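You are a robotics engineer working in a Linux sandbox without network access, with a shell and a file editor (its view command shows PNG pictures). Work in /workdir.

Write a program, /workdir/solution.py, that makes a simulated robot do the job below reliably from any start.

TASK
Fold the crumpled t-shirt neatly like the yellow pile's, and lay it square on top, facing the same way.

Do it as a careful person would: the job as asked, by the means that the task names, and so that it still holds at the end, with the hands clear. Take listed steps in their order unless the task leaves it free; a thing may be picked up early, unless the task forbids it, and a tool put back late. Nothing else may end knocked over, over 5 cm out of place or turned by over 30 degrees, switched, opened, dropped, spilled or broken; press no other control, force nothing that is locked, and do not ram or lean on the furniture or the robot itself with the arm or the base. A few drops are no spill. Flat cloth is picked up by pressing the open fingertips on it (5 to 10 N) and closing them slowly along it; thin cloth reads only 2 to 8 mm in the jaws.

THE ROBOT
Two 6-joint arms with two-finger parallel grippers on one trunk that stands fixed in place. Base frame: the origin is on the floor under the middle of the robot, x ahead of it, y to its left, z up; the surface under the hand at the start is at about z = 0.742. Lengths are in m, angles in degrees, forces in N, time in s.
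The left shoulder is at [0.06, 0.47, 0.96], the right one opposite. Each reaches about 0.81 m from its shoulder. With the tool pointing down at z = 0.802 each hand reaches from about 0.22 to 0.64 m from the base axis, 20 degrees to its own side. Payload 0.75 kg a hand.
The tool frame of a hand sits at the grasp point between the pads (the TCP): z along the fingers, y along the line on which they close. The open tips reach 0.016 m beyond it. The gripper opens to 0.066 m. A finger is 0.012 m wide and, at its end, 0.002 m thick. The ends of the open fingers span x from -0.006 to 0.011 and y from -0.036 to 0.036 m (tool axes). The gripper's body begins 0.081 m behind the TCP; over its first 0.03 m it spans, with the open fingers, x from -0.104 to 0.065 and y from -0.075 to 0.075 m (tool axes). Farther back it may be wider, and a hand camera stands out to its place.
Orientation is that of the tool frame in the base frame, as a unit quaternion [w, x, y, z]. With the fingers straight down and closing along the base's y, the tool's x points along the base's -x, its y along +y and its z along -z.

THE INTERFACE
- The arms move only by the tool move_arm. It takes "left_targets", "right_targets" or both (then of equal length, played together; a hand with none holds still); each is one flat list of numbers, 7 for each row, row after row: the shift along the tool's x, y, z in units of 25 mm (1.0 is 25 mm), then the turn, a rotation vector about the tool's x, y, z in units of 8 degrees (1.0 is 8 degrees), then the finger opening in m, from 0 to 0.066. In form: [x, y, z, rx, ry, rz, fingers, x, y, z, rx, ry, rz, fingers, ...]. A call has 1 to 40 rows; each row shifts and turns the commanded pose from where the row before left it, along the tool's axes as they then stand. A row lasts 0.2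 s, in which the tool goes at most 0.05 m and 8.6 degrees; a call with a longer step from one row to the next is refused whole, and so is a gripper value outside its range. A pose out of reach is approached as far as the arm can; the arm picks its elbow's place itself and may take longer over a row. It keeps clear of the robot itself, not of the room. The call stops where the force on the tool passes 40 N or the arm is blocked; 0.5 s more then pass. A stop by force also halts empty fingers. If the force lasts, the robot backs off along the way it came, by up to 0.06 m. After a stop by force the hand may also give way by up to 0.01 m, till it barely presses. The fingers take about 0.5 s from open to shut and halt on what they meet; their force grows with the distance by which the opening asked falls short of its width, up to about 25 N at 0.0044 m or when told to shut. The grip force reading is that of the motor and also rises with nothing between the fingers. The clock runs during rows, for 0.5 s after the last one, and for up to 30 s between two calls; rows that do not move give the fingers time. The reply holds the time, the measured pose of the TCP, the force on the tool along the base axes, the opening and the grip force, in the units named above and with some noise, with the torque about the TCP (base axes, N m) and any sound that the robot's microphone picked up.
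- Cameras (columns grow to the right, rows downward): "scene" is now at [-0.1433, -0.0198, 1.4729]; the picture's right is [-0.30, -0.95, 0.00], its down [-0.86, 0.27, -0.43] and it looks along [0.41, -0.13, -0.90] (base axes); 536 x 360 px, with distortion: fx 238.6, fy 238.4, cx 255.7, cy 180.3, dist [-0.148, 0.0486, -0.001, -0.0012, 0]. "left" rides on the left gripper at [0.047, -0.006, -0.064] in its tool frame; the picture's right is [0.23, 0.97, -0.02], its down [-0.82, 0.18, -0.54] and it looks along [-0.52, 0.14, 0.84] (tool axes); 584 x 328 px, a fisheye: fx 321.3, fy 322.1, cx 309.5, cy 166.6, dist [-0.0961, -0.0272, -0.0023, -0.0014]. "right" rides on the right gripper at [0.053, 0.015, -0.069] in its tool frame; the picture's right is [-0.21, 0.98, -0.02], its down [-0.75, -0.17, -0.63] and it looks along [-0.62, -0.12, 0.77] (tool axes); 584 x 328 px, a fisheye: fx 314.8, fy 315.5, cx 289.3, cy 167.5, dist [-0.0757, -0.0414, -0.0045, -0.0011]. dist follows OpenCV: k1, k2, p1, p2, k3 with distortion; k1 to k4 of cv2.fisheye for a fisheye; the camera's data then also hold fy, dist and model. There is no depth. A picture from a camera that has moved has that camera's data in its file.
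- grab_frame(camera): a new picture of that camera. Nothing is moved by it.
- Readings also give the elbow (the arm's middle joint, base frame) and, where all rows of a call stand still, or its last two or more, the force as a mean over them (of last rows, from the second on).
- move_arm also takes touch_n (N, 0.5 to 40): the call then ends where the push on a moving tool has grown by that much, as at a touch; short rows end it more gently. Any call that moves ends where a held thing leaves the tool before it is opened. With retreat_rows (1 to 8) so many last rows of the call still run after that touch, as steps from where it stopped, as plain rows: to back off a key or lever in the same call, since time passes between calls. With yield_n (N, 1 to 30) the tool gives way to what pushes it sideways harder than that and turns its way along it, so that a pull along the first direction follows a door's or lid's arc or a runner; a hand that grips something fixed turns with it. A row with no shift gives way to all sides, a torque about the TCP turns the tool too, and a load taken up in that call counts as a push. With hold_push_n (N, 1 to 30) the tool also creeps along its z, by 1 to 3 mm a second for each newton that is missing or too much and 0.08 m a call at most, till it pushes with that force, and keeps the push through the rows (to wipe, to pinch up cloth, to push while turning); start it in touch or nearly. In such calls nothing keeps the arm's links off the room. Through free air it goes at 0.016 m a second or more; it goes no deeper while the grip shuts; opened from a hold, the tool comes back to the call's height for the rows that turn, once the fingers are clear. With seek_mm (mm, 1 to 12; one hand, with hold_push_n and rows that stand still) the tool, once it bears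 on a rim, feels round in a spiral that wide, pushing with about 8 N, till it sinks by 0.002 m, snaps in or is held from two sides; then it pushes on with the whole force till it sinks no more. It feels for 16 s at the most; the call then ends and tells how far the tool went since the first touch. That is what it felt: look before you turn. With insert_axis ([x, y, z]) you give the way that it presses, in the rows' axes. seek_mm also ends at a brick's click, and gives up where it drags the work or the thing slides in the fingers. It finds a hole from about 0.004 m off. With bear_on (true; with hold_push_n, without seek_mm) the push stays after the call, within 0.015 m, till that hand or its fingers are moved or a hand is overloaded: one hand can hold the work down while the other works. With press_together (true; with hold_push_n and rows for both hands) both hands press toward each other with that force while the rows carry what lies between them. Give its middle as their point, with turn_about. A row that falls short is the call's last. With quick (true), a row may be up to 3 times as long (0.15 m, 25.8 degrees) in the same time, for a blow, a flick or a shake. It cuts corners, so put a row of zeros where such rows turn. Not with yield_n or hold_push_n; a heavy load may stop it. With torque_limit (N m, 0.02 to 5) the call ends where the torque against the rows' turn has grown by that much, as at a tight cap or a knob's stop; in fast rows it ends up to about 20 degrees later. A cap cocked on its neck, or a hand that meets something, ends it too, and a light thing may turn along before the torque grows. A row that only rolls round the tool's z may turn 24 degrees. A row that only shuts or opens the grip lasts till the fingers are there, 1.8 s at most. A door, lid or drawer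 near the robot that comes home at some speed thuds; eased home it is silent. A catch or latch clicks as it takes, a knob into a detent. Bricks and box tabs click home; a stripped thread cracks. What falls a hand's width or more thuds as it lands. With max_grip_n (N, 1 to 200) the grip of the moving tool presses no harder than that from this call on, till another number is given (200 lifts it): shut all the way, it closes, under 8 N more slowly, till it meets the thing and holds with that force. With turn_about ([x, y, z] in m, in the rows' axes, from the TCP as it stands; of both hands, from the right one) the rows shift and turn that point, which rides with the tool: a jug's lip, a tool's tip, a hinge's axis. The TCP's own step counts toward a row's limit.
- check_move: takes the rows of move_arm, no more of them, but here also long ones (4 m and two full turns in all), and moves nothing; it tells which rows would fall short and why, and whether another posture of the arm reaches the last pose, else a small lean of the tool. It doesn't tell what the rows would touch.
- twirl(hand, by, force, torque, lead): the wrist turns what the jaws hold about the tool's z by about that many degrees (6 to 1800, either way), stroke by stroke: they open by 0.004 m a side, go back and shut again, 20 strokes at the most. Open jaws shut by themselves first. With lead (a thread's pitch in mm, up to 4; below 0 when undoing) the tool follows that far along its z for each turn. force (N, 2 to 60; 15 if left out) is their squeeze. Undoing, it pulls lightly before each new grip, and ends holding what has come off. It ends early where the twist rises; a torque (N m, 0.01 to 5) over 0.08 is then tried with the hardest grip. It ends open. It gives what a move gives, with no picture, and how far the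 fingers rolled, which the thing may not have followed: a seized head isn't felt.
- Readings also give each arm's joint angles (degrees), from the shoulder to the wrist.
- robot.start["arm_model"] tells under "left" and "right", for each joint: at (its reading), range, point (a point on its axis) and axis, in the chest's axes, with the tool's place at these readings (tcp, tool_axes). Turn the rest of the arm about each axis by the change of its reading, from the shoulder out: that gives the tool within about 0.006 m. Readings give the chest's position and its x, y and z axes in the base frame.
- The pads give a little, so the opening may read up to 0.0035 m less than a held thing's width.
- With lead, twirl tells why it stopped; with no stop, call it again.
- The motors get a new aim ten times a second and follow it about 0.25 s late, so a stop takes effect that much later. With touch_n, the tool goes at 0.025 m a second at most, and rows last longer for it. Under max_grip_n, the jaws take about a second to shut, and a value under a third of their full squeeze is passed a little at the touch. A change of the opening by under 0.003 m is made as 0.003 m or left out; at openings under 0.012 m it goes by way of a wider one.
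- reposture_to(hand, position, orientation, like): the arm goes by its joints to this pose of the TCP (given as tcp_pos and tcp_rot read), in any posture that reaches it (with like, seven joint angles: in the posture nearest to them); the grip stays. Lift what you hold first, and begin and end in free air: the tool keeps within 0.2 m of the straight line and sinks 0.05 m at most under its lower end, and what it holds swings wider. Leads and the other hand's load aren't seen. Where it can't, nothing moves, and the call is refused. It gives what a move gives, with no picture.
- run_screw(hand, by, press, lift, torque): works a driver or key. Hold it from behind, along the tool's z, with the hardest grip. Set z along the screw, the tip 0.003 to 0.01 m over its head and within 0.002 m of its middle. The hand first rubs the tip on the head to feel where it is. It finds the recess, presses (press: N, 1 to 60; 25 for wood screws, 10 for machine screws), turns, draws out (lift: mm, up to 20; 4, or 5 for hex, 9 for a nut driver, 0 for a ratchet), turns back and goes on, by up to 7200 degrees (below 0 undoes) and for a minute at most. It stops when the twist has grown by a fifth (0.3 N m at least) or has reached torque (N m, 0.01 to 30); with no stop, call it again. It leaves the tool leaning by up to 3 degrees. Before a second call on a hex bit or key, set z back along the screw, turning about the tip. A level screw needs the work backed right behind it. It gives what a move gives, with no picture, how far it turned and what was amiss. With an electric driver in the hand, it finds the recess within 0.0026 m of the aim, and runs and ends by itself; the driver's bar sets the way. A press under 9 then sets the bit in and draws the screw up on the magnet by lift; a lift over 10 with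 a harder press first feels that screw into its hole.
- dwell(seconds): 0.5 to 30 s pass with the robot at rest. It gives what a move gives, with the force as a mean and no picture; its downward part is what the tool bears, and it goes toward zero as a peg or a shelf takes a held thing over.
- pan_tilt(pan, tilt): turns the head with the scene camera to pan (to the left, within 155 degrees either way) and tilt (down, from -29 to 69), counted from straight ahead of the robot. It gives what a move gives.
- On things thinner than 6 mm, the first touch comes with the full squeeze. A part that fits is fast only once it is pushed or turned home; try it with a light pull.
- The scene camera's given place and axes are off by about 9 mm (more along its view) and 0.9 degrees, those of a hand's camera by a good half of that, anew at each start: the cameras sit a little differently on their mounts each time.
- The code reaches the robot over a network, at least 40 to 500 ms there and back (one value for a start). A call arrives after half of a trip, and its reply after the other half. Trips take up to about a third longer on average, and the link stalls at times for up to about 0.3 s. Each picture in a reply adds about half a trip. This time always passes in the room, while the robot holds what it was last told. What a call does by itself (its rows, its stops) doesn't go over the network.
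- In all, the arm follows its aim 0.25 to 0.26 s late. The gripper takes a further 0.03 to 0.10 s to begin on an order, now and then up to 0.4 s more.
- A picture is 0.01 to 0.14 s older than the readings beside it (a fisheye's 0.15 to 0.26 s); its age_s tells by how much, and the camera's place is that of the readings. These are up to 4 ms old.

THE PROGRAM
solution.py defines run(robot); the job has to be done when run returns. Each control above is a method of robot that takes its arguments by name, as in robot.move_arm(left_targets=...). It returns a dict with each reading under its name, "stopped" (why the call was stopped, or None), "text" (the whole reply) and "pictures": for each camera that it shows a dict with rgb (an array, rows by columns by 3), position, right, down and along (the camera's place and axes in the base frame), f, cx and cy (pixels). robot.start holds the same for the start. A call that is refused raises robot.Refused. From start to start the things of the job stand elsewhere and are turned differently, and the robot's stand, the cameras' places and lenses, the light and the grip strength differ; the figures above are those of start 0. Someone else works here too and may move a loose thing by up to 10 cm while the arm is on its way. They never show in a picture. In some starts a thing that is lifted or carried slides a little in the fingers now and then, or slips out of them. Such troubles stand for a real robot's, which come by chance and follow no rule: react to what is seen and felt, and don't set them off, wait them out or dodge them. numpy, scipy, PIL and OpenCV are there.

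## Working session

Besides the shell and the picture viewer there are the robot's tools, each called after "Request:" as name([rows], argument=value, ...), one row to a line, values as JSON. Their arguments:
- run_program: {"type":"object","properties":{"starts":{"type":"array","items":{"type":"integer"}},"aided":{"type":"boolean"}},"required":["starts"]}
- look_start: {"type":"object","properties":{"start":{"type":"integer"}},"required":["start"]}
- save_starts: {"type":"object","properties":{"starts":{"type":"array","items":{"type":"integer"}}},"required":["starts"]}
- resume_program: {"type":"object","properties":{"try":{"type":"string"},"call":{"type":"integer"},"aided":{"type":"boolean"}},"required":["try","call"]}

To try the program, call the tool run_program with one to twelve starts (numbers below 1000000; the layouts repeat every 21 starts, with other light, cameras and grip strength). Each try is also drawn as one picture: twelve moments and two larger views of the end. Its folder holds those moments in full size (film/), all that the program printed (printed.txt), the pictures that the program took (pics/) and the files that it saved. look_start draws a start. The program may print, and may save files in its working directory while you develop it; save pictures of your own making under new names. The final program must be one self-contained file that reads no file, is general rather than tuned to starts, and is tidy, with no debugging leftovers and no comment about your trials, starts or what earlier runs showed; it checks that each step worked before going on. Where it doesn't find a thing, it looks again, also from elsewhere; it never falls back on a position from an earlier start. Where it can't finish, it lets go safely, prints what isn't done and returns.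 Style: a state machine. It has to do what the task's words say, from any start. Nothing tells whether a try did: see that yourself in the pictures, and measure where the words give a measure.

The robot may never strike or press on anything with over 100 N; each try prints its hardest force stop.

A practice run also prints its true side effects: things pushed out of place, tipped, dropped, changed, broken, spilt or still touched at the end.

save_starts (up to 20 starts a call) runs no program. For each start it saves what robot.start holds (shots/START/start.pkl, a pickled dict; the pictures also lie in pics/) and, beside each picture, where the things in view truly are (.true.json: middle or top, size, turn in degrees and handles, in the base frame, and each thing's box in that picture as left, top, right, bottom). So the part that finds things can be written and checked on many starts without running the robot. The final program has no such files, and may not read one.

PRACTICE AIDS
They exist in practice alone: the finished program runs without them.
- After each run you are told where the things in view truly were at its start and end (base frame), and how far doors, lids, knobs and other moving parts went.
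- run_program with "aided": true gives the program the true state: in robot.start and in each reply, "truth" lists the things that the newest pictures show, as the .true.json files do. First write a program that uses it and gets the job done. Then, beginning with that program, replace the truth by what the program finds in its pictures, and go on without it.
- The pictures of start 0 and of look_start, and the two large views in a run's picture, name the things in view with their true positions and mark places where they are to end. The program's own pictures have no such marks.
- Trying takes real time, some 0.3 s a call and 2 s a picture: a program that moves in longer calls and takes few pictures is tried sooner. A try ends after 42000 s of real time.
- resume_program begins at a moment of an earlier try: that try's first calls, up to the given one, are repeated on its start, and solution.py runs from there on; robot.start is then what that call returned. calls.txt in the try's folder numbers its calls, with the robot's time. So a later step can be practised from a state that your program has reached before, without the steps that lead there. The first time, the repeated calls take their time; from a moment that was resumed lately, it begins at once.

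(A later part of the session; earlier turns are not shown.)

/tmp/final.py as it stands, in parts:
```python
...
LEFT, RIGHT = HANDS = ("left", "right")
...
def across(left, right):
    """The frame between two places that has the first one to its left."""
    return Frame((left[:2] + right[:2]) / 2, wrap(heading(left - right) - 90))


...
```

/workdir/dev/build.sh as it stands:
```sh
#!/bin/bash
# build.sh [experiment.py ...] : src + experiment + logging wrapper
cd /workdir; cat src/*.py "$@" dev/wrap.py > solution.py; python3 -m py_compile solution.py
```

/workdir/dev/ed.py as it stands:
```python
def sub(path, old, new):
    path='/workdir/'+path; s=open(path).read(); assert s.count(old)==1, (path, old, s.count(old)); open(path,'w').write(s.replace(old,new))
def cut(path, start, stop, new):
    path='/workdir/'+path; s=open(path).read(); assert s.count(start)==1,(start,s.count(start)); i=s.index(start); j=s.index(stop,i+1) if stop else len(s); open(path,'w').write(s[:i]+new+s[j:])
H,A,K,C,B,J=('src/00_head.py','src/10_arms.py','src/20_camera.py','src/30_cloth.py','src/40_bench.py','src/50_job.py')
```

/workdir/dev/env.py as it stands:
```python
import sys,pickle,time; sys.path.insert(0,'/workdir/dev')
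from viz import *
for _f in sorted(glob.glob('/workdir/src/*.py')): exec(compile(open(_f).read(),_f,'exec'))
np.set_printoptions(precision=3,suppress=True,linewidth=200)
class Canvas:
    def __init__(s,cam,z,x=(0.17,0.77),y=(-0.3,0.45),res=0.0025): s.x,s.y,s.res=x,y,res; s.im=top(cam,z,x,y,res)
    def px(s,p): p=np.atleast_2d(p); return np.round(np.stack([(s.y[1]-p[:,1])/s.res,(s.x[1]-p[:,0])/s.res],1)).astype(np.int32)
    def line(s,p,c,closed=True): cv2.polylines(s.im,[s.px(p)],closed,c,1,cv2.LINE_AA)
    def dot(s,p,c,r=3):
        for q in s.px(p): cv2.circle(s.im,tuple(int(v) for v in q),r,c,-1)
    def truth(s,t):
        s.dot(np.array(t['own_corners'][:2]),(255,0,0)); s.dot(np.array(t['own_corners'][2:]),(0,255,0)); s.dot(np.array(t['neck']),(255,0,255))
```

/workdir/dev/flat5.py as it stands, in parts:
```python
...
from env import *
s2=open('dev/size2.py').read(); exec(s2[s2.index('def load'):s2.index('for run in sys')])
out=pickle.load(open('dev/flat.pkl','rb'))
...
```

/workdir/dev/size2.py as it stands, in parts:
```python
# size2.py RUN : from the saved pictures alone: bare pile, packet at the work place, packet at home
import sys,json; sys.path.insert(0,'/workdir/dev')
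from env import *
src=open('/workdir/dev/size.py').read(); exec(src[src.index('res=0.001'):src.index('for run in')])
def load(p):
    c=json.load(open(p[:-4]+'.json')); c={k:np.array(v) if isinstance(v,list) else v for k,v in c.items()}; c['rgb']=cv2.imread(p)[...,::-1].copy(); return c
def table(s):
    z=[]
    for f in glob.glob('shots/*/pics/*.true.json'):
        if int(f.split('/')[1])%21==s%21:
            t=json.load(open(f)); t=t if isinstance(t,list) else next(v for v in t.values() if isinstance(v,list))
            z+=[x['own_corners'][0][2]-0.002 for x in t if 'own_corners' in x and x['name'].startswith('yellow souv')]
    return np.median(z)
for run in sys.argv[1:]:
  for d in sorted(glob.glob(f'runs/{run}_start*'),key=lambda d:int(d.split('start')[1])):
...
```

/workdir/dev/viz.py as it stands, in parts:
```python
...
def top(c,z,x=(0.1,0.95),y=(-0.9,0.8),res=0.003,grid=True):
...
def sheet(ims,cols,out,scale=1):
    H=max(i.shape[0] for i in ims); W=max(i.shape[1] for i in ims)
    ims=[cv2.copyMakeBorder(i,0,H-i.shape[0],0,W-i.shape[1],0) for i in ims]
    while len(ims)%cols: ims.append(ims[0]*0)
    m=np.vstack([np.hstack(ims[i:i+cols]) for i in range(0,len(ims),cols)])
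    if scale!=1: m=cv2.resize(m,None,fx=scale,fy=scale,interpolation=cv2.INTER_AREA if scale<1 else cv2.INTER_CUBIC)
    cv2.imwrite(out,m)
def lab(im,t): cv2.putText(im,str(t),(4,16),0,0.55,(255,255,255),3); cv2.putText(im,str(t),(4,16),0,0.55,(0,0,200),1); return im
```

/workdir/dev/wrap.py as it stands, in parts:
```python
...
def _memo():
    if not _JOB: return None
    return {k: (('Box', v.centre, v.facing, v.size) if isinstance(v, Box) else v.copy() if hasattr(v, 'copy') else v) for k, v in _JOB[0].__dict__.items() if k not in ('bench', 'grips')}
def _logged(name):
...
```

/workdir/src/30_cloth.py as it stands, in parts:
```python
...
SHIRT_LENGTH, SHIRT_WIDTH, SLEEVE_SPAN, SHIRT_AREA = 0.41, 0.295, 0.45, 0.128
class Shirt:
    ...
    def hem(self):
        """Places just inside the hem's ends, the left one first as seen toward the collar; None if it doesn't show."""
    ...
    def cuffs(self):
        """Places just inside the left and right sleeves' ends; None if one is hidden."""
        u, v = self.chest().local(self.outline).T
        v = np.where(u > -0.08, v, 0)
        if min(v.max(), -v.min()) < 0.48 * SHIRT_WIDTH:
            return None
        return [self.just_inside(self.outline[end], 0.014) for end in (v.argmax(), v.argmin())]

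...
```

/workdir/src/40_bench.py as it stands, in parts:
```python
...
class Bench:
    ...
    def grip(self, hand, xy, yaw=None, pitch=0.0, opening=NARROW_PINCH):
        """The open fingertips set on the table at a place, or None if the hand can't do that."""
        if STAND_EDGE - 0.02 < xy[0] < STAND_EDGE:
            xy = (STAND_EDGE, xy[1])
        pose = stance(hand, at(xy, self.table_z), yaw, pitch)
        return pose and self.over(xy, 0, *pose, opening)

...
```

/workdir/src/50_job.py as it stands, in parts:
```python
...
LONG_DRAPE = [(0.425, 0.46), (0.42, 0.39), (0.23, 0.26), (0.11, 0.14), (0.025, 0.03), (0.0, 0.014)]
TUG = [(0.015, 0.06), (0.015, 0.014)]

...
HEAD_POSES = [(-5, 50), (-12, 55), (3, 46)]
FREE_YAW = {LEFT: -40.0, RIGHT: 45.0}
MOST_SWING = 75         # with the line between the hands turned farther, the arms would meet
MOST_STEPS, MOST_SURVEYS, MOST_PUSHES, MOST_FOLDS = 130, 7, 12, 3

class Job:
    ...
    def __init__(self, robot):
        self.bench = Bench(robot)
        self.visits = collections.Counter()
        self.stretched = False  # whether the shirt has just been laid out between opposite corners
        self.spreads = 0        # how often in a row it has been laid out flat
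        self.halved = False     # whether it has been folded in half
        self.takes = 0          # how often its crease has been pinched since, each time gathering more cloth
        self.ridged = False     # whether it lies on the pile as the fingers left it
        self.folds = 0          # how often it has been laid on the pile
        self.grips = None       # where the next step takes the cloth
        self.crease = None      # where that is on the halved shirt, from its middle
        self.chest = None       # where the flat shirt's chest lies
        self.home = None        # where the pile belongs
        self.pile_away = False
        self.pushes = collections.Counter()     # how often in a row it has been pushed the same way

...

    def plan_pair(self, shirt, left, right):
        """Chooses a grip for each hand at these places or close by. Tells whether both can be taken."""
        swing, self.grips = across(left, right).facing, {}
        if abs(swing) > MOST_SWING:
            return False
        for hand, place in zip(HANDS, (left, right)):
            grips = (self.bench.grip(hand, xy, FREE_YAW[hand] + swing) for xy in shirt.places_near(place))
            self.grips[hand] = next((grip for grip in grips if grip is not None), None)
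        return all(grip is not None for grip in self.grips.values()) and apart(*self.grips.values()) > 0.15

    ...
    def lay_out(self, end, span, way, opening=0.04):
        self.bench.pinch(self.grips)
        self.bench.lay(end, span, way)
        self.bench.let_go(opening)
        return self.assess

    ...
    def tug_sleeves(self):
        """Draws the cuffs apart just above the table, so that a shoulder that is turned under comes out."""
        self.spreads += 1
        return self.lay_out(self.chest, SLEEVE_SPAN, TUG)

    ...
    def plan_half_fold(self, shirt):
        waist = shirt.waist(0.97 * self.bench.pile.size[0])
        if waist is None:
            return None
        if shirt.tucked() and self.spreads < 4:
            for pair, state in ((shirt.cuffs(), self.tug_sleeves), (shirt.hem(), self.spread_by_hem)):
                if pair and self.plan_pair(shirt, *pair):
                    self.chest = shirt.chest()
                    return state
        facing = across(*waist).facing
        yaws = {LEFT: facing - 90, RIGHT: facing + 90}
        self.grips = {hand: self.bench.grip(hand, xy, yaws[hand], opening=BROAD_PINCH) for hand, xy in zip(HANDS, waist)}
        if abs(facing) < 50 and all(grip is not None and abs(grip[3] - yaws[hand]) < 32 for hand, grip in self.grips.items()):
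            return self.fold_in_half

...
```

```bash
cd /workdir && sed -i "s/if k not in ('bench', 'grips')/if k not in ('bench', 'grips', 'chest')/" dev/wrap.py && cat > dev/pp.py <<'EOF'
# pp.py COLS RUN_start:i,j,k ... : top views of the i-th working pictures
import sys,json; sys.path.insert(0,'/workdir/dev')
from env import *
s2=open('dev/size2.py').read(); exec(s2[s2.index('def load'):s2.index('for run in sys')])
ims=[]
for a in sys.argv[2:]:
    d,I=a.split(':'); run,s=d.split('_'); ps=sorted(glob.glob(f'runs/{run}_start{s}/pics/*_scene.png'))[8:]; zt=table(int(s))
    for i in (range(len(ps)) if I=='*' else map(int,I.split(','))):
        im=top(load(ps[i]),zt,(0.19,0.75),(-0.28,0.42),0.0019 if int(sys.argv[1])<6 else 0.0023); im=np.clip(im*(235/np.percentile(im,99)),0,255).astype(np.uint8); lab(im,f'{d}:{i}'); ims.append(im)
sheet(ims,int(sys.argv[1]),'m1.png')
EOF
python3 dev/pp.py 4 075_60:2,3 075_123:2,3 075_144:2,3 075_438:2,3 075_18:2,3 075_39:2,3 075_81:2,3 075_648:2,3
```

```text
(no output)
```

View /workdir/m1.png

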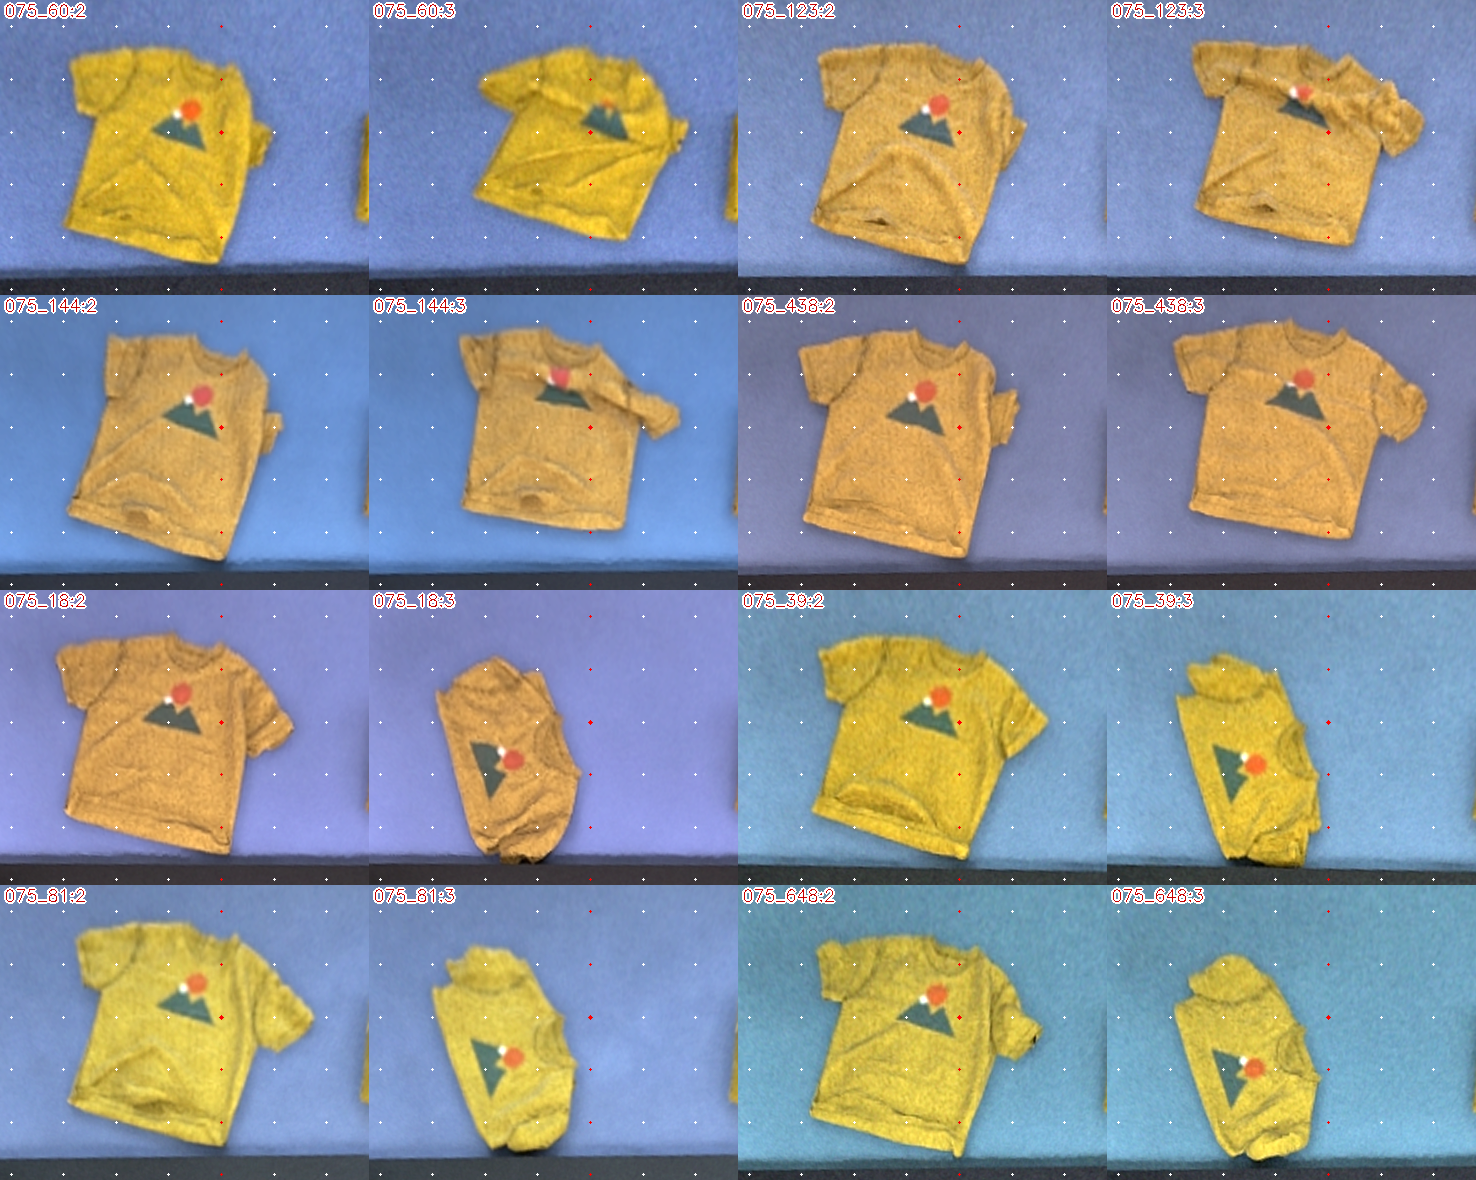

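```bash
cd /workdir && python3 dev/pp.py 6 '075_646:*'; grep -nE "STATE|pinch|HALVED" runs/075_start646/printed.txt | head -40 | cut -c1-250; ls runs/075_start646
```

```text
calls.txt
ev.pkl
film
film.png
log.txt
pics
printed.txt
solution.py
```

View /workdir/m1.png

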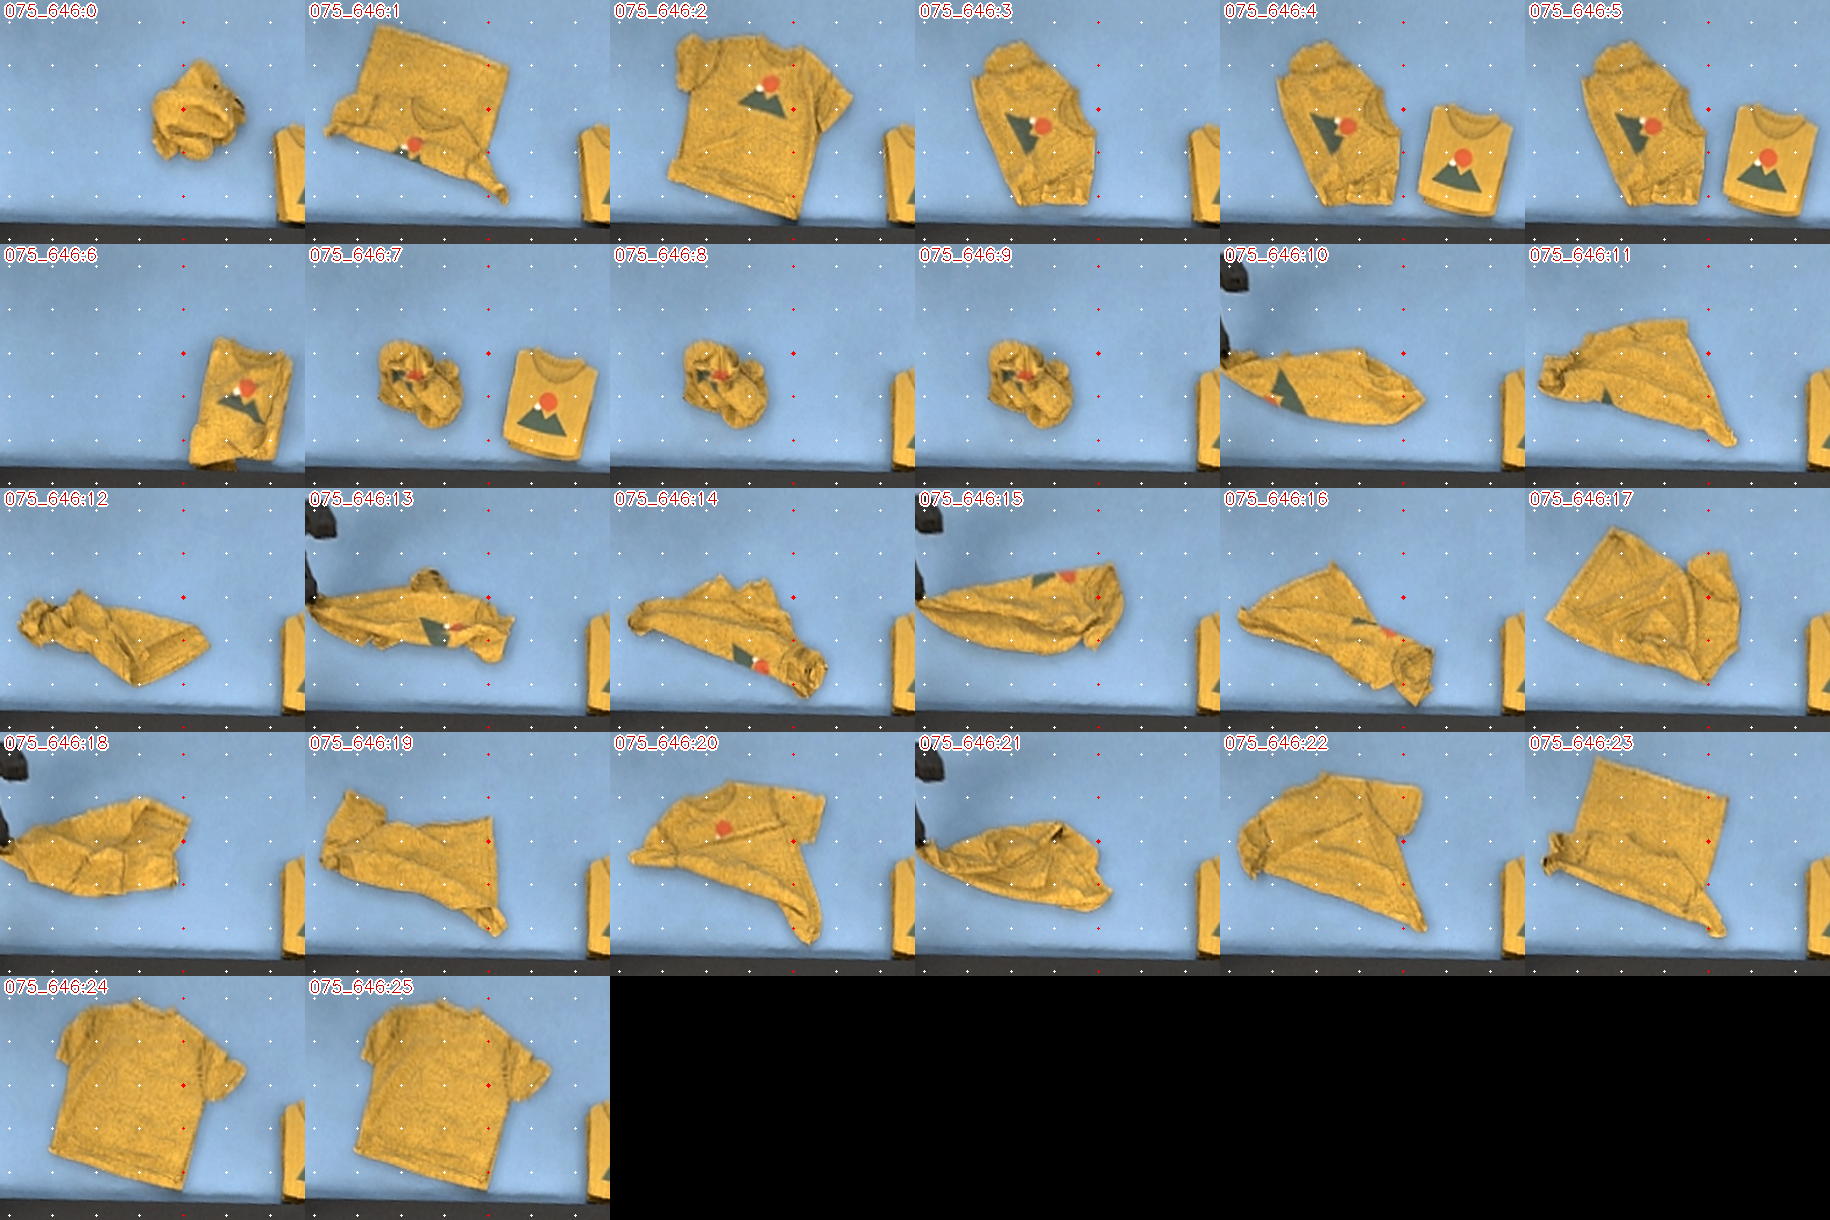

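```bash
cd /workdir && awk '/STATE take_crease/,/STATE clear_pile/' runs/075_start646/log.txt | cut -c1-220; echo; awk '/STATE take_crease/,/STATE inspect/' runs/075_start645/log.txt | cut -c1-220 | head -60
```

```text
STATE take_crease call 65 wall 1064
  pinch {'left': array([  0.314,   0.185,   0.731, -67.8  ,   0.   ,   0.052,   0.   ]), 'right': array([  0.374,   0.071,   0.731, -67.8  , -28.   ,   0.052,   0.   ])} () {}
  #66 t=130.0 w=1067 rows=9 {'quick': True} 
       l goal [  0.314   0.185   0.831 -67.8     0.   ] err [-4.  7. -6.] F [-1.0, 0.5, 0.0] M [-0.07, -0.03, -0.0] w 0.0521 0.2 J [48, 17, 0, 112, 0, 52, -20]
       r goal [  0.374   0.071   0.831 -67.8   -28.   ] err [-10.  -1.  -8.] F [-2.1, -2.2, -0.1] M [0.07, -0.03, -0.06] w 0.052 0.1 J [53, 54, 0, 51, 27, 64, 110]
  #67 t=131.3 w=1069 rows=2  
       l goal [  0.314   0.185   0.761 -67.8     0.   ] err [ 2.  1. -2.] F [1.2, 0.1, 0.2] M [0.0, 0.02, -0.04] w 0.0521 0.1 J [48, 27, 0, 112, 0, 41, -20]
       r goal [  0.374   0.071   0.761 -67.8   -28.   ] err [-7.  2. -2.] F [0.1, 0.9, 0.8] M [-0.05, -0.06, -0.02] w 0.052 0.2 J [53, 60, 0, 52, 29, 58, 107]
  #68 t=132.6 w=1086 rows=2  
       l goal [  0.31    0.186   0.736 -67.8     0.   ] err [4. 0. 0.] F [0.5, 0.0, 4.0] M [0.11, 0.05, 0.03] w 0.052 0.0 J [48, 30, 0, 113, 0, 37, -20]
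       r goal [  0.38    0.066   0.736 -67.8   -28.   ] err [-8.  1. -2.] F [-0.5, -1.4, 1.8] M [0.03, -0.03, -0.01] w 0.0519 0.0 J [52, 62, 0, 52, 30, 56, 104]
  #69 t=139.5 w=1221 rows=6 {'hold_push_n': 6} 
       l goal [  0.31    0.186   0.736 -67.8     0.   ] err [ 3. -1. -1.] F [0.2, -0.1, 7.1] M [0.0, -0.01, 0.01] w 0.0066 10.7 J [48, 30, 0, 113, 0, 37, -20]
       r goal [  0.38    0.066   0.736 -67.8   -28.   ] err [-4.  6. -4.] F [-1.7, -3.8, 7.3] M [0.02, 0.03, -0.04] w 0.0047 6.2 J [52, 64, 0, 50, 30, 56, 105]
  #70 t=140.8 w=1246 rows=2  
       l goal [  0.314   0.185   0.775 -67.8     0.   ] err [ -6.   6. -10.] F [1.0, -0.8, -1.1] M [-0.01, -0.03, 0.01] w 0.0064 10.0 J [48, 26, 0, 113, 0, 43, -20]
       r goal [  0.374   0.071   0.771 -67.8   -28.   ] err [ -3.  -4. -24.] F [3.1, 4.1, -1.3] M [-0.03, 0.06, 0.02] w 0.0044 5.3 J [52, 61, 0, 52, 29, 58, 106]
STATE fold_onto_pile call 70 wall 1246
  #71 t=144.2 w=1289 rows=11  
       l goal [  0.297   0.013   1.091 -16.103   8.   ] err [-1. -0. -9.] F [-0.6, 3.7, -3.3] M [0.02, -0.01, 0.03] w 0.006 8.7 J [65, 32, 0, 35, -7, 105, 47]
       r goal [  0.431  -0.013   1.091 -16.103  -8.   ] err [ -1.   4. -24.] F [1.2, 3.1, 0.7] M [0.04, 0.02, 0.03] w 0.0044 5.9 J [48, 35, 0, 37, 9, 84, 64]
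  #72 t=146.7 w=1321 rows=8  
       l goal [  0.255  -0.208   1.121 -16.103   0.   ] err [  3.   1. -16.] F [-0.5, 3.4, -1.0] M [-0.06, 0.01, 0.04] w 0.0043 32.8 J [73, 39, 0, 37, 0, 49, 57]
       r goal [  0.389  -0.234   1.121 -16.103  -8.   ] err [  2.   5. -12.] F [3.4, 2.4, 1.8] M [-0.01, 0.01, 0.01] w 0.0043 5.2 J [33, 18, 0, 53, 6, 115, 52]
  #73 t=150.0 w=1367 rows=12  
       l goal [  0.306   0.062   0.936 -16.103  10.   ] err [ -4.  -3. -14.] F [1.2, -3.6, 0.1] M [0.04, -0.06, -0.07] w 0.004 33.2 J [62, 22, 0, 83, -7, 70, 48]
       r goal [  0.436   0.013   0.936 -16.103  -8.   ] err [ -5.  -2. -10.] F [-3.8, -3.3, -1.6] M [0.02, 0.05, -0.01] w 0.0043 4.5 J [50, 49, 0, 37, 8, 83, 64]
  #74 t=153.0 w=1409 rows=10  
       l goal [  0.26   -0.184   0.801 -16.103   0.   ] err [ 2.  4. -9.] F [0.0, 0.5, 0.5] M [-0.07, 0.02, 0.05] w 0.0039 32.7 J [72, 62, 0, 41, 0, 52, 56]
       r goal [  0.394  -0.209   0.801 -16.103  -8.   ] err [ -5.   1. -13.] F [1.4, 1.5, -0.8] M [0.01, -0.0, 0.03] w 0.0043 5.1 J [36, 32, 0, 96, 7, 59, 48]
  #75 t=154.3 w=1428 rows=1  
       l goal [  0.26   -0.184   0.801 -16.103   0.   ] err [  2.   5. -12.] F [1.4, -2.5, 0.5] M [0.01, 0.02, 0.01] w 0.0299 0.0 J [72, 62, 0, 41, 0, 51, 56]
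       r goal [  0.394  -0.209   0.801 -16.103  -8.   ] err [ -6.   0. -14.] F [2.1, 1.5, 0.0] M [0.04, 0.03, 0.02] w 0.0302 0.1 J [36, 31, 0, 97, 7, 58, 48]
  #76 t=155.8 w=1448 rows=2  
       l goal [  0.25   -0.153   0.863 -16.103   0.   ] err [  1.   8. -30.] F [-0.2, 2.2, -1.3] M [0.06, -0.04, -0.03] w 0.0299 0.1 J [72, 58, 0, 37, 0, 69, 56]
       r goal [  0.403  -0.212   0.871 -16.103  -8.   ] err [ -7.  -0. -16.] F [0.2, 0.3, -1.2] M [-0.02, -0.03, 0.01] w 0.0302 0.1 J [34, 26, 0, 92, 7, 70, 48]
STATE inspect call 76 wall 1448
  #77 t=158.8 w=1451 rows=10 {'quick': True} 
       l goal [0.27 0.52 1.04 0.   0.  ] err [-6. -5. -4.] F [-2.3, 0.3, -0.7] M [0.0, -0.06, -0.02] w 0.0299 0.1 J [-13, -27, 0, 117, 0, 90, -13]
       r goal [ 0.27 -0.6   1.06  0.    0.  ] err [-1.  3. -9.] F [-0.4, 0.3, -1.9] M [-0.04, -0.01, 0.0] w 0.0302 0.1 J [-31, -21, 0, 110, 0, 92, -31]
  picture 11 call #78 inspect/look
DISORDER 1.59 (array([0.002, 0.001]), 3) (np.float64(0.04), [[-121, -84], [92, -82], [94, 82], [-163, 80]])
inspect: the shirt does not lie square on the pile
STATE clear_pile call 78 wall 1452

STATE take_crease call 77 wall 1227
  pinch {'left': array([  0.314,   0.196,   0.733, -70.321,   0.   ,   0.052,   0.   ]), 'right': array([  0.369,   0.08 ,   0.733, -70.321, -28.   ,   0.052,   0.   ])} () {}
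  #78 t=143.2 w=1230 rows=9 {'quick': True} 
       l goal [  0.314   0.196   0.833 -70.321   0.   ] err [-5.  7. -5.] F [-1.1, 2.0, 0.5] M [-0.03, -0.01, -0.05] w 0.0522 0.0 J [47, 16, 0, 112, 0, 52, -22]
       r goal [  0.369   0.08    0.833 -70.321 -28.   ] err [-12.  -4. -12.] F [-2.7, -2.7, -0.2] M [0.05, -0.05, -0.05] w 0.052 0.1 J [54, 54, 0, 52, 26, 63, 114]
  #79 t=144.4 w=1231 rows=2  
       l goal [  0.314   0.196   0.763 -70.321   0.   ] err [ 0.  3. -0.] F [0.8, 0.3, 0.6] M [-0.0, 0.01, -0.03] w 0.0522 0.1 J [47, 26, 0, 114, 0, 41, -23]
       r goal [  0.369   0.08    0.763 -70.321 -28.   ] err [-9. -0. -7.] F [-0.7, 0.1, 0.9] M [0.03, 0.02, 0.0] w 0.052 0.1 J [54, 60, 0, 52, 28, 56, 110]
  #80 t=145.6 w=1238 rows=2  
       l goal [  0.312   0.196   0.736 -70.321   0.   ] err [2. 3. 1.] F [-0.4, 0.2, 5.7] M [-0.02, 0.06, -0.03] w 0.0521 0.1 J [47, 29, 0, 114, 0, 37, -23]
       r goal [  0.376   0.078   0.743 -70.321 -28.   ] err [-10.  -2. -10.] F [-3.1, -2.8, 2.0] M [-0.04, -0.05, 0.0] w 0.0519 0.1 J [53, 63, 0, 50, 29, 56, 109]
  #81 t=152.3 w=1356 rows=6 {'hold_push_n': 6} 
       l goal [  0.312   0.196   0.736 -70.321   0.   ] err [1. 3. 1.] F [1.7, -0.3, 7.0] M [-0.04, 0.06, -0.02] w 0.0088 10.3 J [47, 29, 0, 114, 0, 37, -23]
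       r goal [  0.376   0.078   0.743 -70.321 -28.   ] err [ -5.   4. -11.] F [-3.0, -4.9, 7.2] M [-0.01, 0.01, 0.01] w 0.0064 10.7 J [53, 65, 0, 47, 29, 56, 109]
  #82 t=153.6 w=1377 rows=2  
       l goal [  0.314   0.196   0.777 -70.321   0.   ] err [-6.  5. -9.] F [0.3, -0.6, -1.1] M [-0.02, -0.03, -0.02] w 0.008 7.6 J [48, 25, 0, 114, 0, 43, -23]
       r goal [  0.369   0.08    0.772 -70.321 -28.   ] err [ -6.  -3. -24.] F [2.3, 5.2, -1.1] M [-0.0, 0.04, -0.0] w 0.0063 10.4 J [53, 62, 0, 50, 28, 57, 111]
STATE fold_onto_pile call 82 wall 1377
  #83 t=156.7 w=1418 rows=11  
       l goal [  0.294   0.02    1.093 -16.894   8.   ] err [-1.  1. -7.] F [-1.4, 5.1, -3.2] M [0.02, -0.03, 0.03] w 0.0075 6.3 J [65, 33, 0, 33, -6, 107, 46]
       r goal [  0.428  -0.008   1.093 -16.894  -8.   ] err [ -4.   6. -21.] F [2.6, 4.8, 2.3] M [0.06, 0.01, 0.04] w 0.0062 10.3 J [49, 36, 0, 35, 8, 85, 65]
  #84 t=159.1 w=1446 rows=8  
       l goal [  0.249  -0.201   1.123 -16.894   0.   ] err [ -1.   0. -10.] F [-1.6, 2.9, -0.9] M [-0.02, -0.01, 0.0] w 0.0072 4.5 J [74, 41, 0, 31, 0, 54, 57]
       r goal [  0.383  -0.228   1.123 -16.894  -8.   ] err [ -2.   6. -10.] F [3.4, 2.1, 1.8] M [-0.05, 0.01, 0.02] w 0.006 9.4 J [35, 17, 0, 54, 7, 115, 54]
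  #85 t=162.3 w=1494 rows=12  
       l goal [  0.304   0.069   0.938 -16.894  10.   ] err [ -3.  -1. -12.] F [2.0, -2.8, -0.4] M [0.0, -0.03, -0.04] w 0.0068 3.7 J [62, 21, 0, 84, -8, 70, 48]
       r goal [  0.433   0.018   0.938 -16.894  -8.   ] err [ -3.  -0. -12.] F [0.2, 0.8, 0.1] M [0.01, 0.03, -0.01] w 0.006 9.9 J [50, 51, 0, 34, 8, 83, 66]
  #86 t=165.1 w=1546 rows=10  
       l goal [  0.254  -0.176   0.803 -16.894   0.   ] err [-1.  3. -5.] F [-1.0, 3.0, 1.2] M [-0.06, -0.02, 0.04] w 0.0069 4.2 J [73, 64, 0, 35, 0, 58, 56]
       r goal [  0.388  -0.204   0.803 -16.894  -8.   ] err [ -6.   0. -10.] F [2.1, 2.1, -0.7] M [-0.02, 0.02, 0.02] w 0.006 9.4 J [37, 31, 0, 97, 7, 59, 50]
  #87 t=166.3 w=1566 rows=1  
       l goal [  0.254  -0.176   0.803 -16.894   0.   ] err [-1.  3. -6.] F [-0.2, 0.4, 0.4] M [-0.02, -0.02, 0.04] w 0.0299 0.1 J [73, 64, 0, 35, 0, 58, 56]
       r goal [  0.388  -0.204   0.803 -16.894  -8.   ] err [ -9.  -1. -10.] F [0.6, 0.2, -1.0] M [-0.06, 0.02, 0.02] w 0.0301 0.1 J [37, 30, 0, 97, 7, 59, 50]
  #88 t=167.5 w=1581 rows=2  
       l goal [  0.246  -0.149   0.867 -16.894   0.   ] err [ -3.   4. -26.] F [-1.0, 0.1, -0.7] M [0.01, -0.04, -0.0] w 0.0299 0.1 J [73, 60, 0, 31, 0, 74, 56]
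       r goal [  0.397  -0.207   0.872 -16.894  -8.   ] err [ -9.   1. -14.] F [-0.3, 0.5, -1.0] M [-0.01, -0.03, -0.03] w 0.0301 0.1 J [36, 25, 0, 92, 7, 70, 50]
STATE inspect call 88 wall 1581
```

```bash
cd /workdir && cat > /tmp/e.py <<'EOF'
import sys; sys.path.insert(0,'/workdir/dev')
from ed import *
sub(J,"TUG = [(0.015, 0.06), (0.015, 0.014)]","TUG = [(0.005, 0.024), (0.005, 0.014)]")
sub(J,'''        self.chest = None       # where the flat shirt's chest lies
''','')
sub(J,"self.lay_out(self.chest, SLEEVE_SPAN, TUG)","self.lay_out(across(*self.grips.values()), SLEEVE_SPAN, TUG)")
sub(J,'''FREE_YAW = {LEFT: -40.0, RIGHT: 45.0}
''','''FREE_YAW = {LEFT: -40.0, RIGHT: 45.0}
EDGE_YAW = {LEFT: -90.0, RIGHT: 90.0}           # the fingers close along the shirt's sides
''')
sub(J,"def plan_pair(self, shirt, left, right):","def plan_pair(self, shirt, left, right, yaws=FREE_YAW):")
sub(J,"FREE_YAW[hand] + swing","yaws[hand] + swing")
cut(J,"            for pair, state in ((shirt.cuffs()","        self.grips = {hand: self.bench.grip(hand, xy, yaws",'''            cuffs, hem = shirt.cuffs(), shirt.hem()
            if cuffs and self.plan_pair(shirt, *cuffs, EDGE_YAW):
                return self.tug_sleeves
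            if hem and self.plan_pair(shirt, *hem):
                return self.spread_by_hem
        facing = across(*waist).facing
        yaws = {hand: facing + EDGE_YAW[hand] for hand in HANDS}
''')
EOF
python3 /tmp/e.py && echo "LIMITS = dict(draw_out=0, fold_onto_pile=1, recover=4, spread_by_hem=4, spread_by_corners=3, clear_pile=0)
_fih = Job.fold_in_half
def fold_in_half(self):
    if not self.visits['tug_sleeves']: raise Failure('dev: no tug')
    return _fih(self)
Job.fold_in_half = fold_in_half" > dev/x9.py && dev/build.sh dev/x9.py
```

```text
(no output)
```

Request:
run_program(starts=[18,39,60,81,123,144,438,648,165,186,207,249], aided=true)

```text
start 18: the program ran to its end; ended at 234 s after 120 calls; force stops 0; side effects: none; picture: runs/076_start18/film.png
truly, at the start (base frame, m): yellow souvenir t-shirt middle [0.464, -0.077, 0.769], its own corners (two of the hem, then the upper outer ends) [[0.399, -0.07, 0.743], [0.442, -0.151, 0.743], [0.476, -0.173, 0.743], [0.408, -0.003, 0.743]], the middle of its top edge [0.566, -0.082, 0.743], 20% lying open; folded yellow t-shirt middle [0.403, -0.37, 0.773], turned -96.0 degrees; folded yellow t-shirt middle [0.413, -0.371, 0.752], turned -99.0 degrees
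truly, at the end (base frame, m): yellow souvenir t-shirt middle [0.397, -0.352, 0.794], its own corners (two of the hem, then the upper outer ends) [[0.477, -0.363, 0.786], [0.477, -0.415, 0.785], [0.408, -0.309, 0.792], [0.444, -0.388, 0.787]], the middle of its top edge [0.51, -0.385, 0.782], 28% lying open; folded yellow t-shirt middle [0.396, -0.36, 0.773], turned -94.0 degrees; folded yellow t-shirt middle [0.405, -0.36, 0.752], turned -94.0 degrees

start 39: the program ran to its end; ended at 97 s after 53 calls; force stops 0; side effects: none; picture: runs/076_start39/film.png
truly, at the start (base frame, m): yellow souvenir t-shirt middle [0.464, -0.077, 0.769], its own corners (two of the hem, then the upper outer ends) [[0.399, -0.07, 0.743], [0.442, -0.151, 0.743], [0.476, -0.173, 0.743], [0.408, -0.003, 0.743]], the middle of its top edge [0.566, -0.082, 0.743], 20% lying open; folded yellow t-shirt middle [0.403, -0.37, 0.773], turned -96.0 degrees; folded yellow t-shirt middle [0.413, -0.371, 0.752], turned -99.0 degrees
truly, at the end (base frame, m): yellow souvenir t-shirt middle [0.45, 0.091, 0.746], its own corners (two of the hem, then the upper outer ends) [[0.339, 0.289, 0.761], [0.27, -0.002, 0.749], [0.482, -0.161, 0.748], [0.608, 0.282, 0.747]], the middle of its top edge [0.631, 0.033, 0.743], 86% lying open; folded yellow t-shirt middle [0.403, -0.37, 0.773], turned -96.0 degrees; folded yellow t-shirt middle [0.413, -0.371, 0.752], turned -99.0 degrees

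start 60: the program ran to its end; ended at 166 s after 82 calls; force stops 0; side effects: none; picture: runs/076_start60/film.png
truly, at the start (base frame, m): yellow souvenir t-shirt middle [0.464, -0.077, 0.769], its own corners (two of the hem, then the upper outer ends) [[0.399, -0.07, 0.743], [0.442, -0.151, 0.743], [0.476, -0.173, 0.743], [0.408, -0.003, 0.743]], the middle of its top edge [0.566, -0.082, 0.743], 20% lying open; folded yellow t-shirt middle [0.403, -0.37, 0.773], turned -96.0 degrees; folded yellow t-shirt middle [0.413, -0.371, 0.752], turned -99.0 degrees
truly, at the end (base frame, m): yellow souvenir t-shirt middle [0.457, 0.083, 0.748], its own corners (two of the hem, then the upper outer ends) [[0.303, 0.291, 0.754], [0.261, 0.033, 0.745], [0.457, -0.093, 0.743], [0.637, 0.251, 0.75]], the middle of its top edge [0.634, 0.014, 0.743], 86% lying open; folded yellow t-shirt middle [0.403, -0.37, 0.773], turned -96.0 degrees; folded yellow t-shirt middle [0.413, -0.371, 0.752], turned -99.0 degrees

start 81: the program ran to its end; ended at 203 s after 118 calls; force stops 0; side effects: none; picture: runs/076_start81/film.png
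truly, at the start (base frame, m): yellow souvenir t-shirt middle [0.464, -0.077, 0.769], its own corners (two of the hem, then the upper outer ends) [[0.399, -0.07, 0.743], [0.442, -0.151, 0.743], [0.476, -0.173, 0.743], [0.408, -0.003, 0.743]], the middle of its top edge [0.566, -0.082, 0.743], 20% lying open; folded yellow t-shirt middle [0.403, -0.37, 0.773], turned -96.0 degrees; folded yellow t-shirt middle [0.413, -0.371, 0.752], turned -99.0 degrees
truly, at the end (base frame, m): yellow souvenir t-shirt middle [0.4, -0.358, 0.795], its own corners (two of the hem, then the upper outer ends) [[0.487, -0.356, 0.789], [0.464, -0.41, 0.792], [0.402, -0.319, 0.793], [0.469, -0.393, 0.785]], the middle of its top edge [0.511, -0.396, 0.785], 29% lying open; folded yellow t-shirt middle [0.404, -0.366, 0.773], turned -96.0 degrees; folded yellow t-shirt middle [0.414, -0.366, 0.752], turned -97.0 degrees

start 123: the program ran to its end; ended at 86 s after 48 calls; force stops 0; side effects: none; picture: runs/076_start123/film.png
truly, at the start (base frame, m): yellow souvenir t-shirt middle [0.464, -0.077, 0.769], its own corners (two of the hem, then the upper outer ends) [[0.399, -0.07, 0.743], [0.442, -0.151, 0.743], [0.476, -0.173, 0.743], [0.408, -0.003, 0.743]], the middle of its top edge [0.566, -0.082, 0.743], 20% lying open; folded yellow t-shirt middle [0.403, -0.37, 0.773], turned -96.0 degrees; folded yellow t-shirt middle [0.413, -0.371, 0.752], turned -99.0 degrees
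truly, at the end (base frame, m): yellow souvenir t-shirt middle [0.458, 0.086, 0.747], its own corners (two of the hem, then the upper outer ends) [[0.347, 0.277, 0.756], [0.267, -0.005, 0.751], [0.533, -0.071, 0.768], [0.631, 0.27, 0.752]], the middle of its top edge [0.634, 0.016, 0.743], 84% lying open; folded yellow t-shirt middle [0.403, -0.37, 0.773], turned -96.0 degrees; folded yellow t-shirt middle [0.413, -0.371, 0.752], turned -99.0 degrees

start 144: the program ran to its end; ended at 82 s after 48 calls; force stops 0; side effects: none; picture: runs/076_start144/film.png
truly, at the start (base frame, m): yellow souvenir t-shirt middle [0.464, -0.077, 0.769], its own corners (two of the hem, then the upper outer ends) [[0.399, -0.07, 0.743], [0.442, -0.151, 0.743], [0.476, -0.173, 0.743], [0.408, -0.003, 0.743]], the middle of its top edge [0.566, -0.082, 0.743], 20% lying open; folded yellow t-shirt middle [0.403, -0.37, 0.773], turned -96.0 degrees; folded yellow t-shirt middle [0.413, -0.371, 0.752], turned -99.0 degrees
truly, at the end (base frame, m): yellow souvenir t-shirt middle [0.457, 0.092, 0.747], its own corners (two of the hem, then the upper outer ends) [[0.342, 0.282, 0.761], [0.262, 0.006, 0.747], [0.517, -0.121, 0.743], [0.634, 0.278, 0.743]], the middle of its top edge [0.635, 0.027, 0.743], 84% lying open; folded yellow t-shirt middle [0.403, -0.37, 0.773], turned -96.0 degrees; folded yellow t-shirt middle [0.413, -0.371, 0.752], turned -99.0 degrees

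start 438: the program ran to its end; ended at 86 s after 48 calls; force stops 0; side effects: none; picture: runs/076_start438/film.png
truly, at the start (base frame, m): yellow souvenir t-shirt middle [0.464, -0.077, 0.769], its own corners (two of the hem, then the upper outer ends) [[0.399, -0.07, 0.743], [0.442, -0.151, 0.743], [0.476, -0.173, 0.743], [0.408, -0.003, 0.743]], the middle of its top edge [0.566, -0.082, 0.743], 20% lying open; folded yellow t-shirt middle [0.403, -0.37, 0.773], turned -96.0 degrees; folded yellow t-shirt middle [0.413, -0.371, 0.752], turned -99.0 degrees
truly, at the end (base frame, m): yellow souvenir t-shirt middle [0.455, 0.085, 0.747], its own corners (two of the hem, then the upper outer ends) [[0.346, 0.278, 0.757], [0.258, 0.005, 0.747], [0.501, -0.146, 0.756], [0.606, 0.255, 0.756]], the middle of its top edge [0.628, 0.015, 0.748], 84% lying open; folded yellow t-shirt middle [0.403, -0.37, 0.773], turned -96.0 degrees; folded yellow t-shirt middle [0.413, -0.371, 0.752], turned -99.0 degrees

start 648: the program ran to its end; ended at 73 s after 48 calls; force stops 0; side effects: none; picture: runs/076_start648/film.png
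truly, at the start (base frame, m): yellow souvenir t-shirt middle [0.464, -0.077, 0.769], its own corners (two of the hem, then the upper outer ends) [[0.399, -0.07, 0.743], [0.442, -0.151, 0.743], [0.476, -0.173, 0.743], [0.408, -0.003, 0.743]], the middle of its top edge [0.566, -0.082, 0.743], 20% lying open; folded yellow t-shirt middle [0.403, -0.37, 0.773], turned -96.0 degrees; folded yellow t-shirt middle [0.413, -0.371, 0.752], turned -99.0 degrees
truly, at the end (base frame, m): yellow souvenir t-shirt middle [0.456, 0.084, 0.747], its own corners (two of the hem, then the upper outer ends) [[0.341, 0.272, 0.762], [0.269, -0.003, 0.751], [0.534, -0.081, 0.765], [0.636, 0.262, 0.751]], the middle of its top edge [0.621, 0.022, 0.743], 83% lying open; folded yellow t-shirt middle [0.403, -0.37, 0.773], turned -96.0 degrees; folded yellow t-shirt middle [0.413, -0.371, 0.752], turned -99.0 degrees

start 165: the program ran to its end; ended at 92 s after 48 calls; force stops 0; side effects: none; picture: runs/076_start165/film.png
truly, at the start (base frame, m): yellow souvenir t-shirt middle [0.464, -0.077, 0.769], its own corners (two of the hem, then the upper outer ends) [[0.399, -0.07, 0.743], [0.442, -0.151, 0.743], [0.476, -0.173, 0.743], [0.408, -0.003, 0.743]], the middle of its top edge [0.566, -0.082, 0.743], 20% lying open; folded yellow t-shirt middle [0.403, -0.37, 0.773], turned -96.0 degrees; folded yellow t-shirt middle [0.413, -0.371, 0.752], turned -99.0 degrees
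truly, at the end (base frame, m): yellow souvenir t-shirt middle [0.45, 0.078, 0.747], its own corners (two of the hem, then the upper outer ends) [[0.346, 0.283, 0.757], [0.268, 0.014, 0.749], [0.481, -0.155, 0.747], [0.618, 0.245, 0.759]], the middle of its top edge [0.619, 0.0, 0.743], 83% lying open; folded yellow t-shirt middle [0.403, -0.37, 0.773], turned -96.0 degrees; folded yellow t-shirt middle [0.413, -0.371, 0.752], turned -99.0 degrees

start 186: the program ran to its end; ended at 78 s after 48 calls; force stops 0; side effects: none; picture: runs/076_start186/film.png
truly, at the start (base frame, m): yellow souvenir t-shirt middle [0.464, -0.077, 0.769], its own corners (two of the hem, then the upper outer ends) [[0.399, -0.07, 0.743], [0.442, -0.151, 0.743], [0.476, -0.173, 0.743], [0.408, -0.003, 0.743]], the middle of its top edge [0.566, -0.082, 0.743], 20% lying open; folded yellow t-shirt middle [0.403, -0.37, 0.773], turned -96.0 degrees; folded yellow t-shirt middle [0.413, -0.371, 0.752], turned -99.0 degrees
truly, at the end (base frame, m): yellow souvenir t-shirt middle [0.452, 0.083, 0.747], its own corners (two of the hem, then the upper outer ends) [[0.345, 0.28, 0.762], [0.271, -0.001, 0.749], [0.476, -0.173, 0.751], [0.627, 0.27, 0.752]], the middle of its top edge [0.63, 0.016, 0.743], 87% lying open; folded yellow t-shirt middle [0.403, -0.37, 0.773], turned -96.0 degrees; folded yellow t-shirt middle [0.413, -0.371, 0.752], turned -99.0 degrees

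start 207: the program ran to its end; ended at 75 s after 48 calls; force stops 0; side effects: none; picture: runs/076_start207/film.png
truly, at the start (base frame, m): yellow souvenir t-shirt middle [0.464, -0.077, 0.769], its own corners (two of the hem, then the upper outer ends) [[0.399, -0.07, 0.743], [0.442, -0.151, 0.743], [0.476, -0.173, 0.743], [0.408, -0.003, 0.743]], the middle of its top edge [0.566, -0.082, 0.743], 20% lying open; folded yellow t-shirt middle [0.403, -0.37, 0.773], turned -96.0 degrees; folded yellow t-shirt middle [0.413, -0.371, 0.752], turned -99.0 degrees
truly, at the end (base frame, m): yellow souvenir t-shirt middle [0.452, 0.089, 0.748], its own corners (two of the hem, then the upper outer ends) [[0.338, 0.273, 0.768], [0.276, 0.002, 0.752], [0.455, -0.116, 0.743], [0.62, 0.279, 0.751]], the middle of its top edge [0.629, 0.028, 0.743], 84% lying open; folded yellow t-shirt middle [0.403, -0.37, 0.773], turned -96.0 degrees; folded yellow t-shirt middle [0.413, -0.371, 0.752], turned -99.0 degrees

start 249: the program ran to its end; ended at 89 s after 48 calls; force stops 0; side effects: none; picture: runs/076_start249/film.png
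truly, at the start (base frame, m): yellow souvenir t-shirt middle [0.464, -0.077, 0.769], its own corners (two of the hem, then the upper outer ends) [[0.399, -0.07, 0.743], [0.442, -0.151, 0.743], [0.476, -0.173, 0.743], [0.408, -0.003, 0.743]], the middle of its top edge [0.566, -0.082, 0.743], 20% lying open; folded yellow t-shirt middle [0.403, -0.37, 0.773], turned -96.0 degrees; folded yellow t-shirt middle [0.413, -0.371, 0.752], turned -99.0 degrees
truly, at the end (base frame, m): yellow souvenir t-shirt middle [0.454, 0.079, 0.748], its own corners (two of the hem, then the upper outer ends) [[0.347, 0.272, 0.76], [0.269, -0.003, 0.75], [0.438, -0.095, 0.747], [0.635, 0.261, 0.752]], the middle of its top edge [0.631, 0.009, 0.743], 84% lying open; folded yellow t-shirt middle [0.403, -0.37, 0.773], turned -96.0 degrees; folded yellow t-shirt middle [0.413, -0.371, 0.752], turned -99.0 degrees
```

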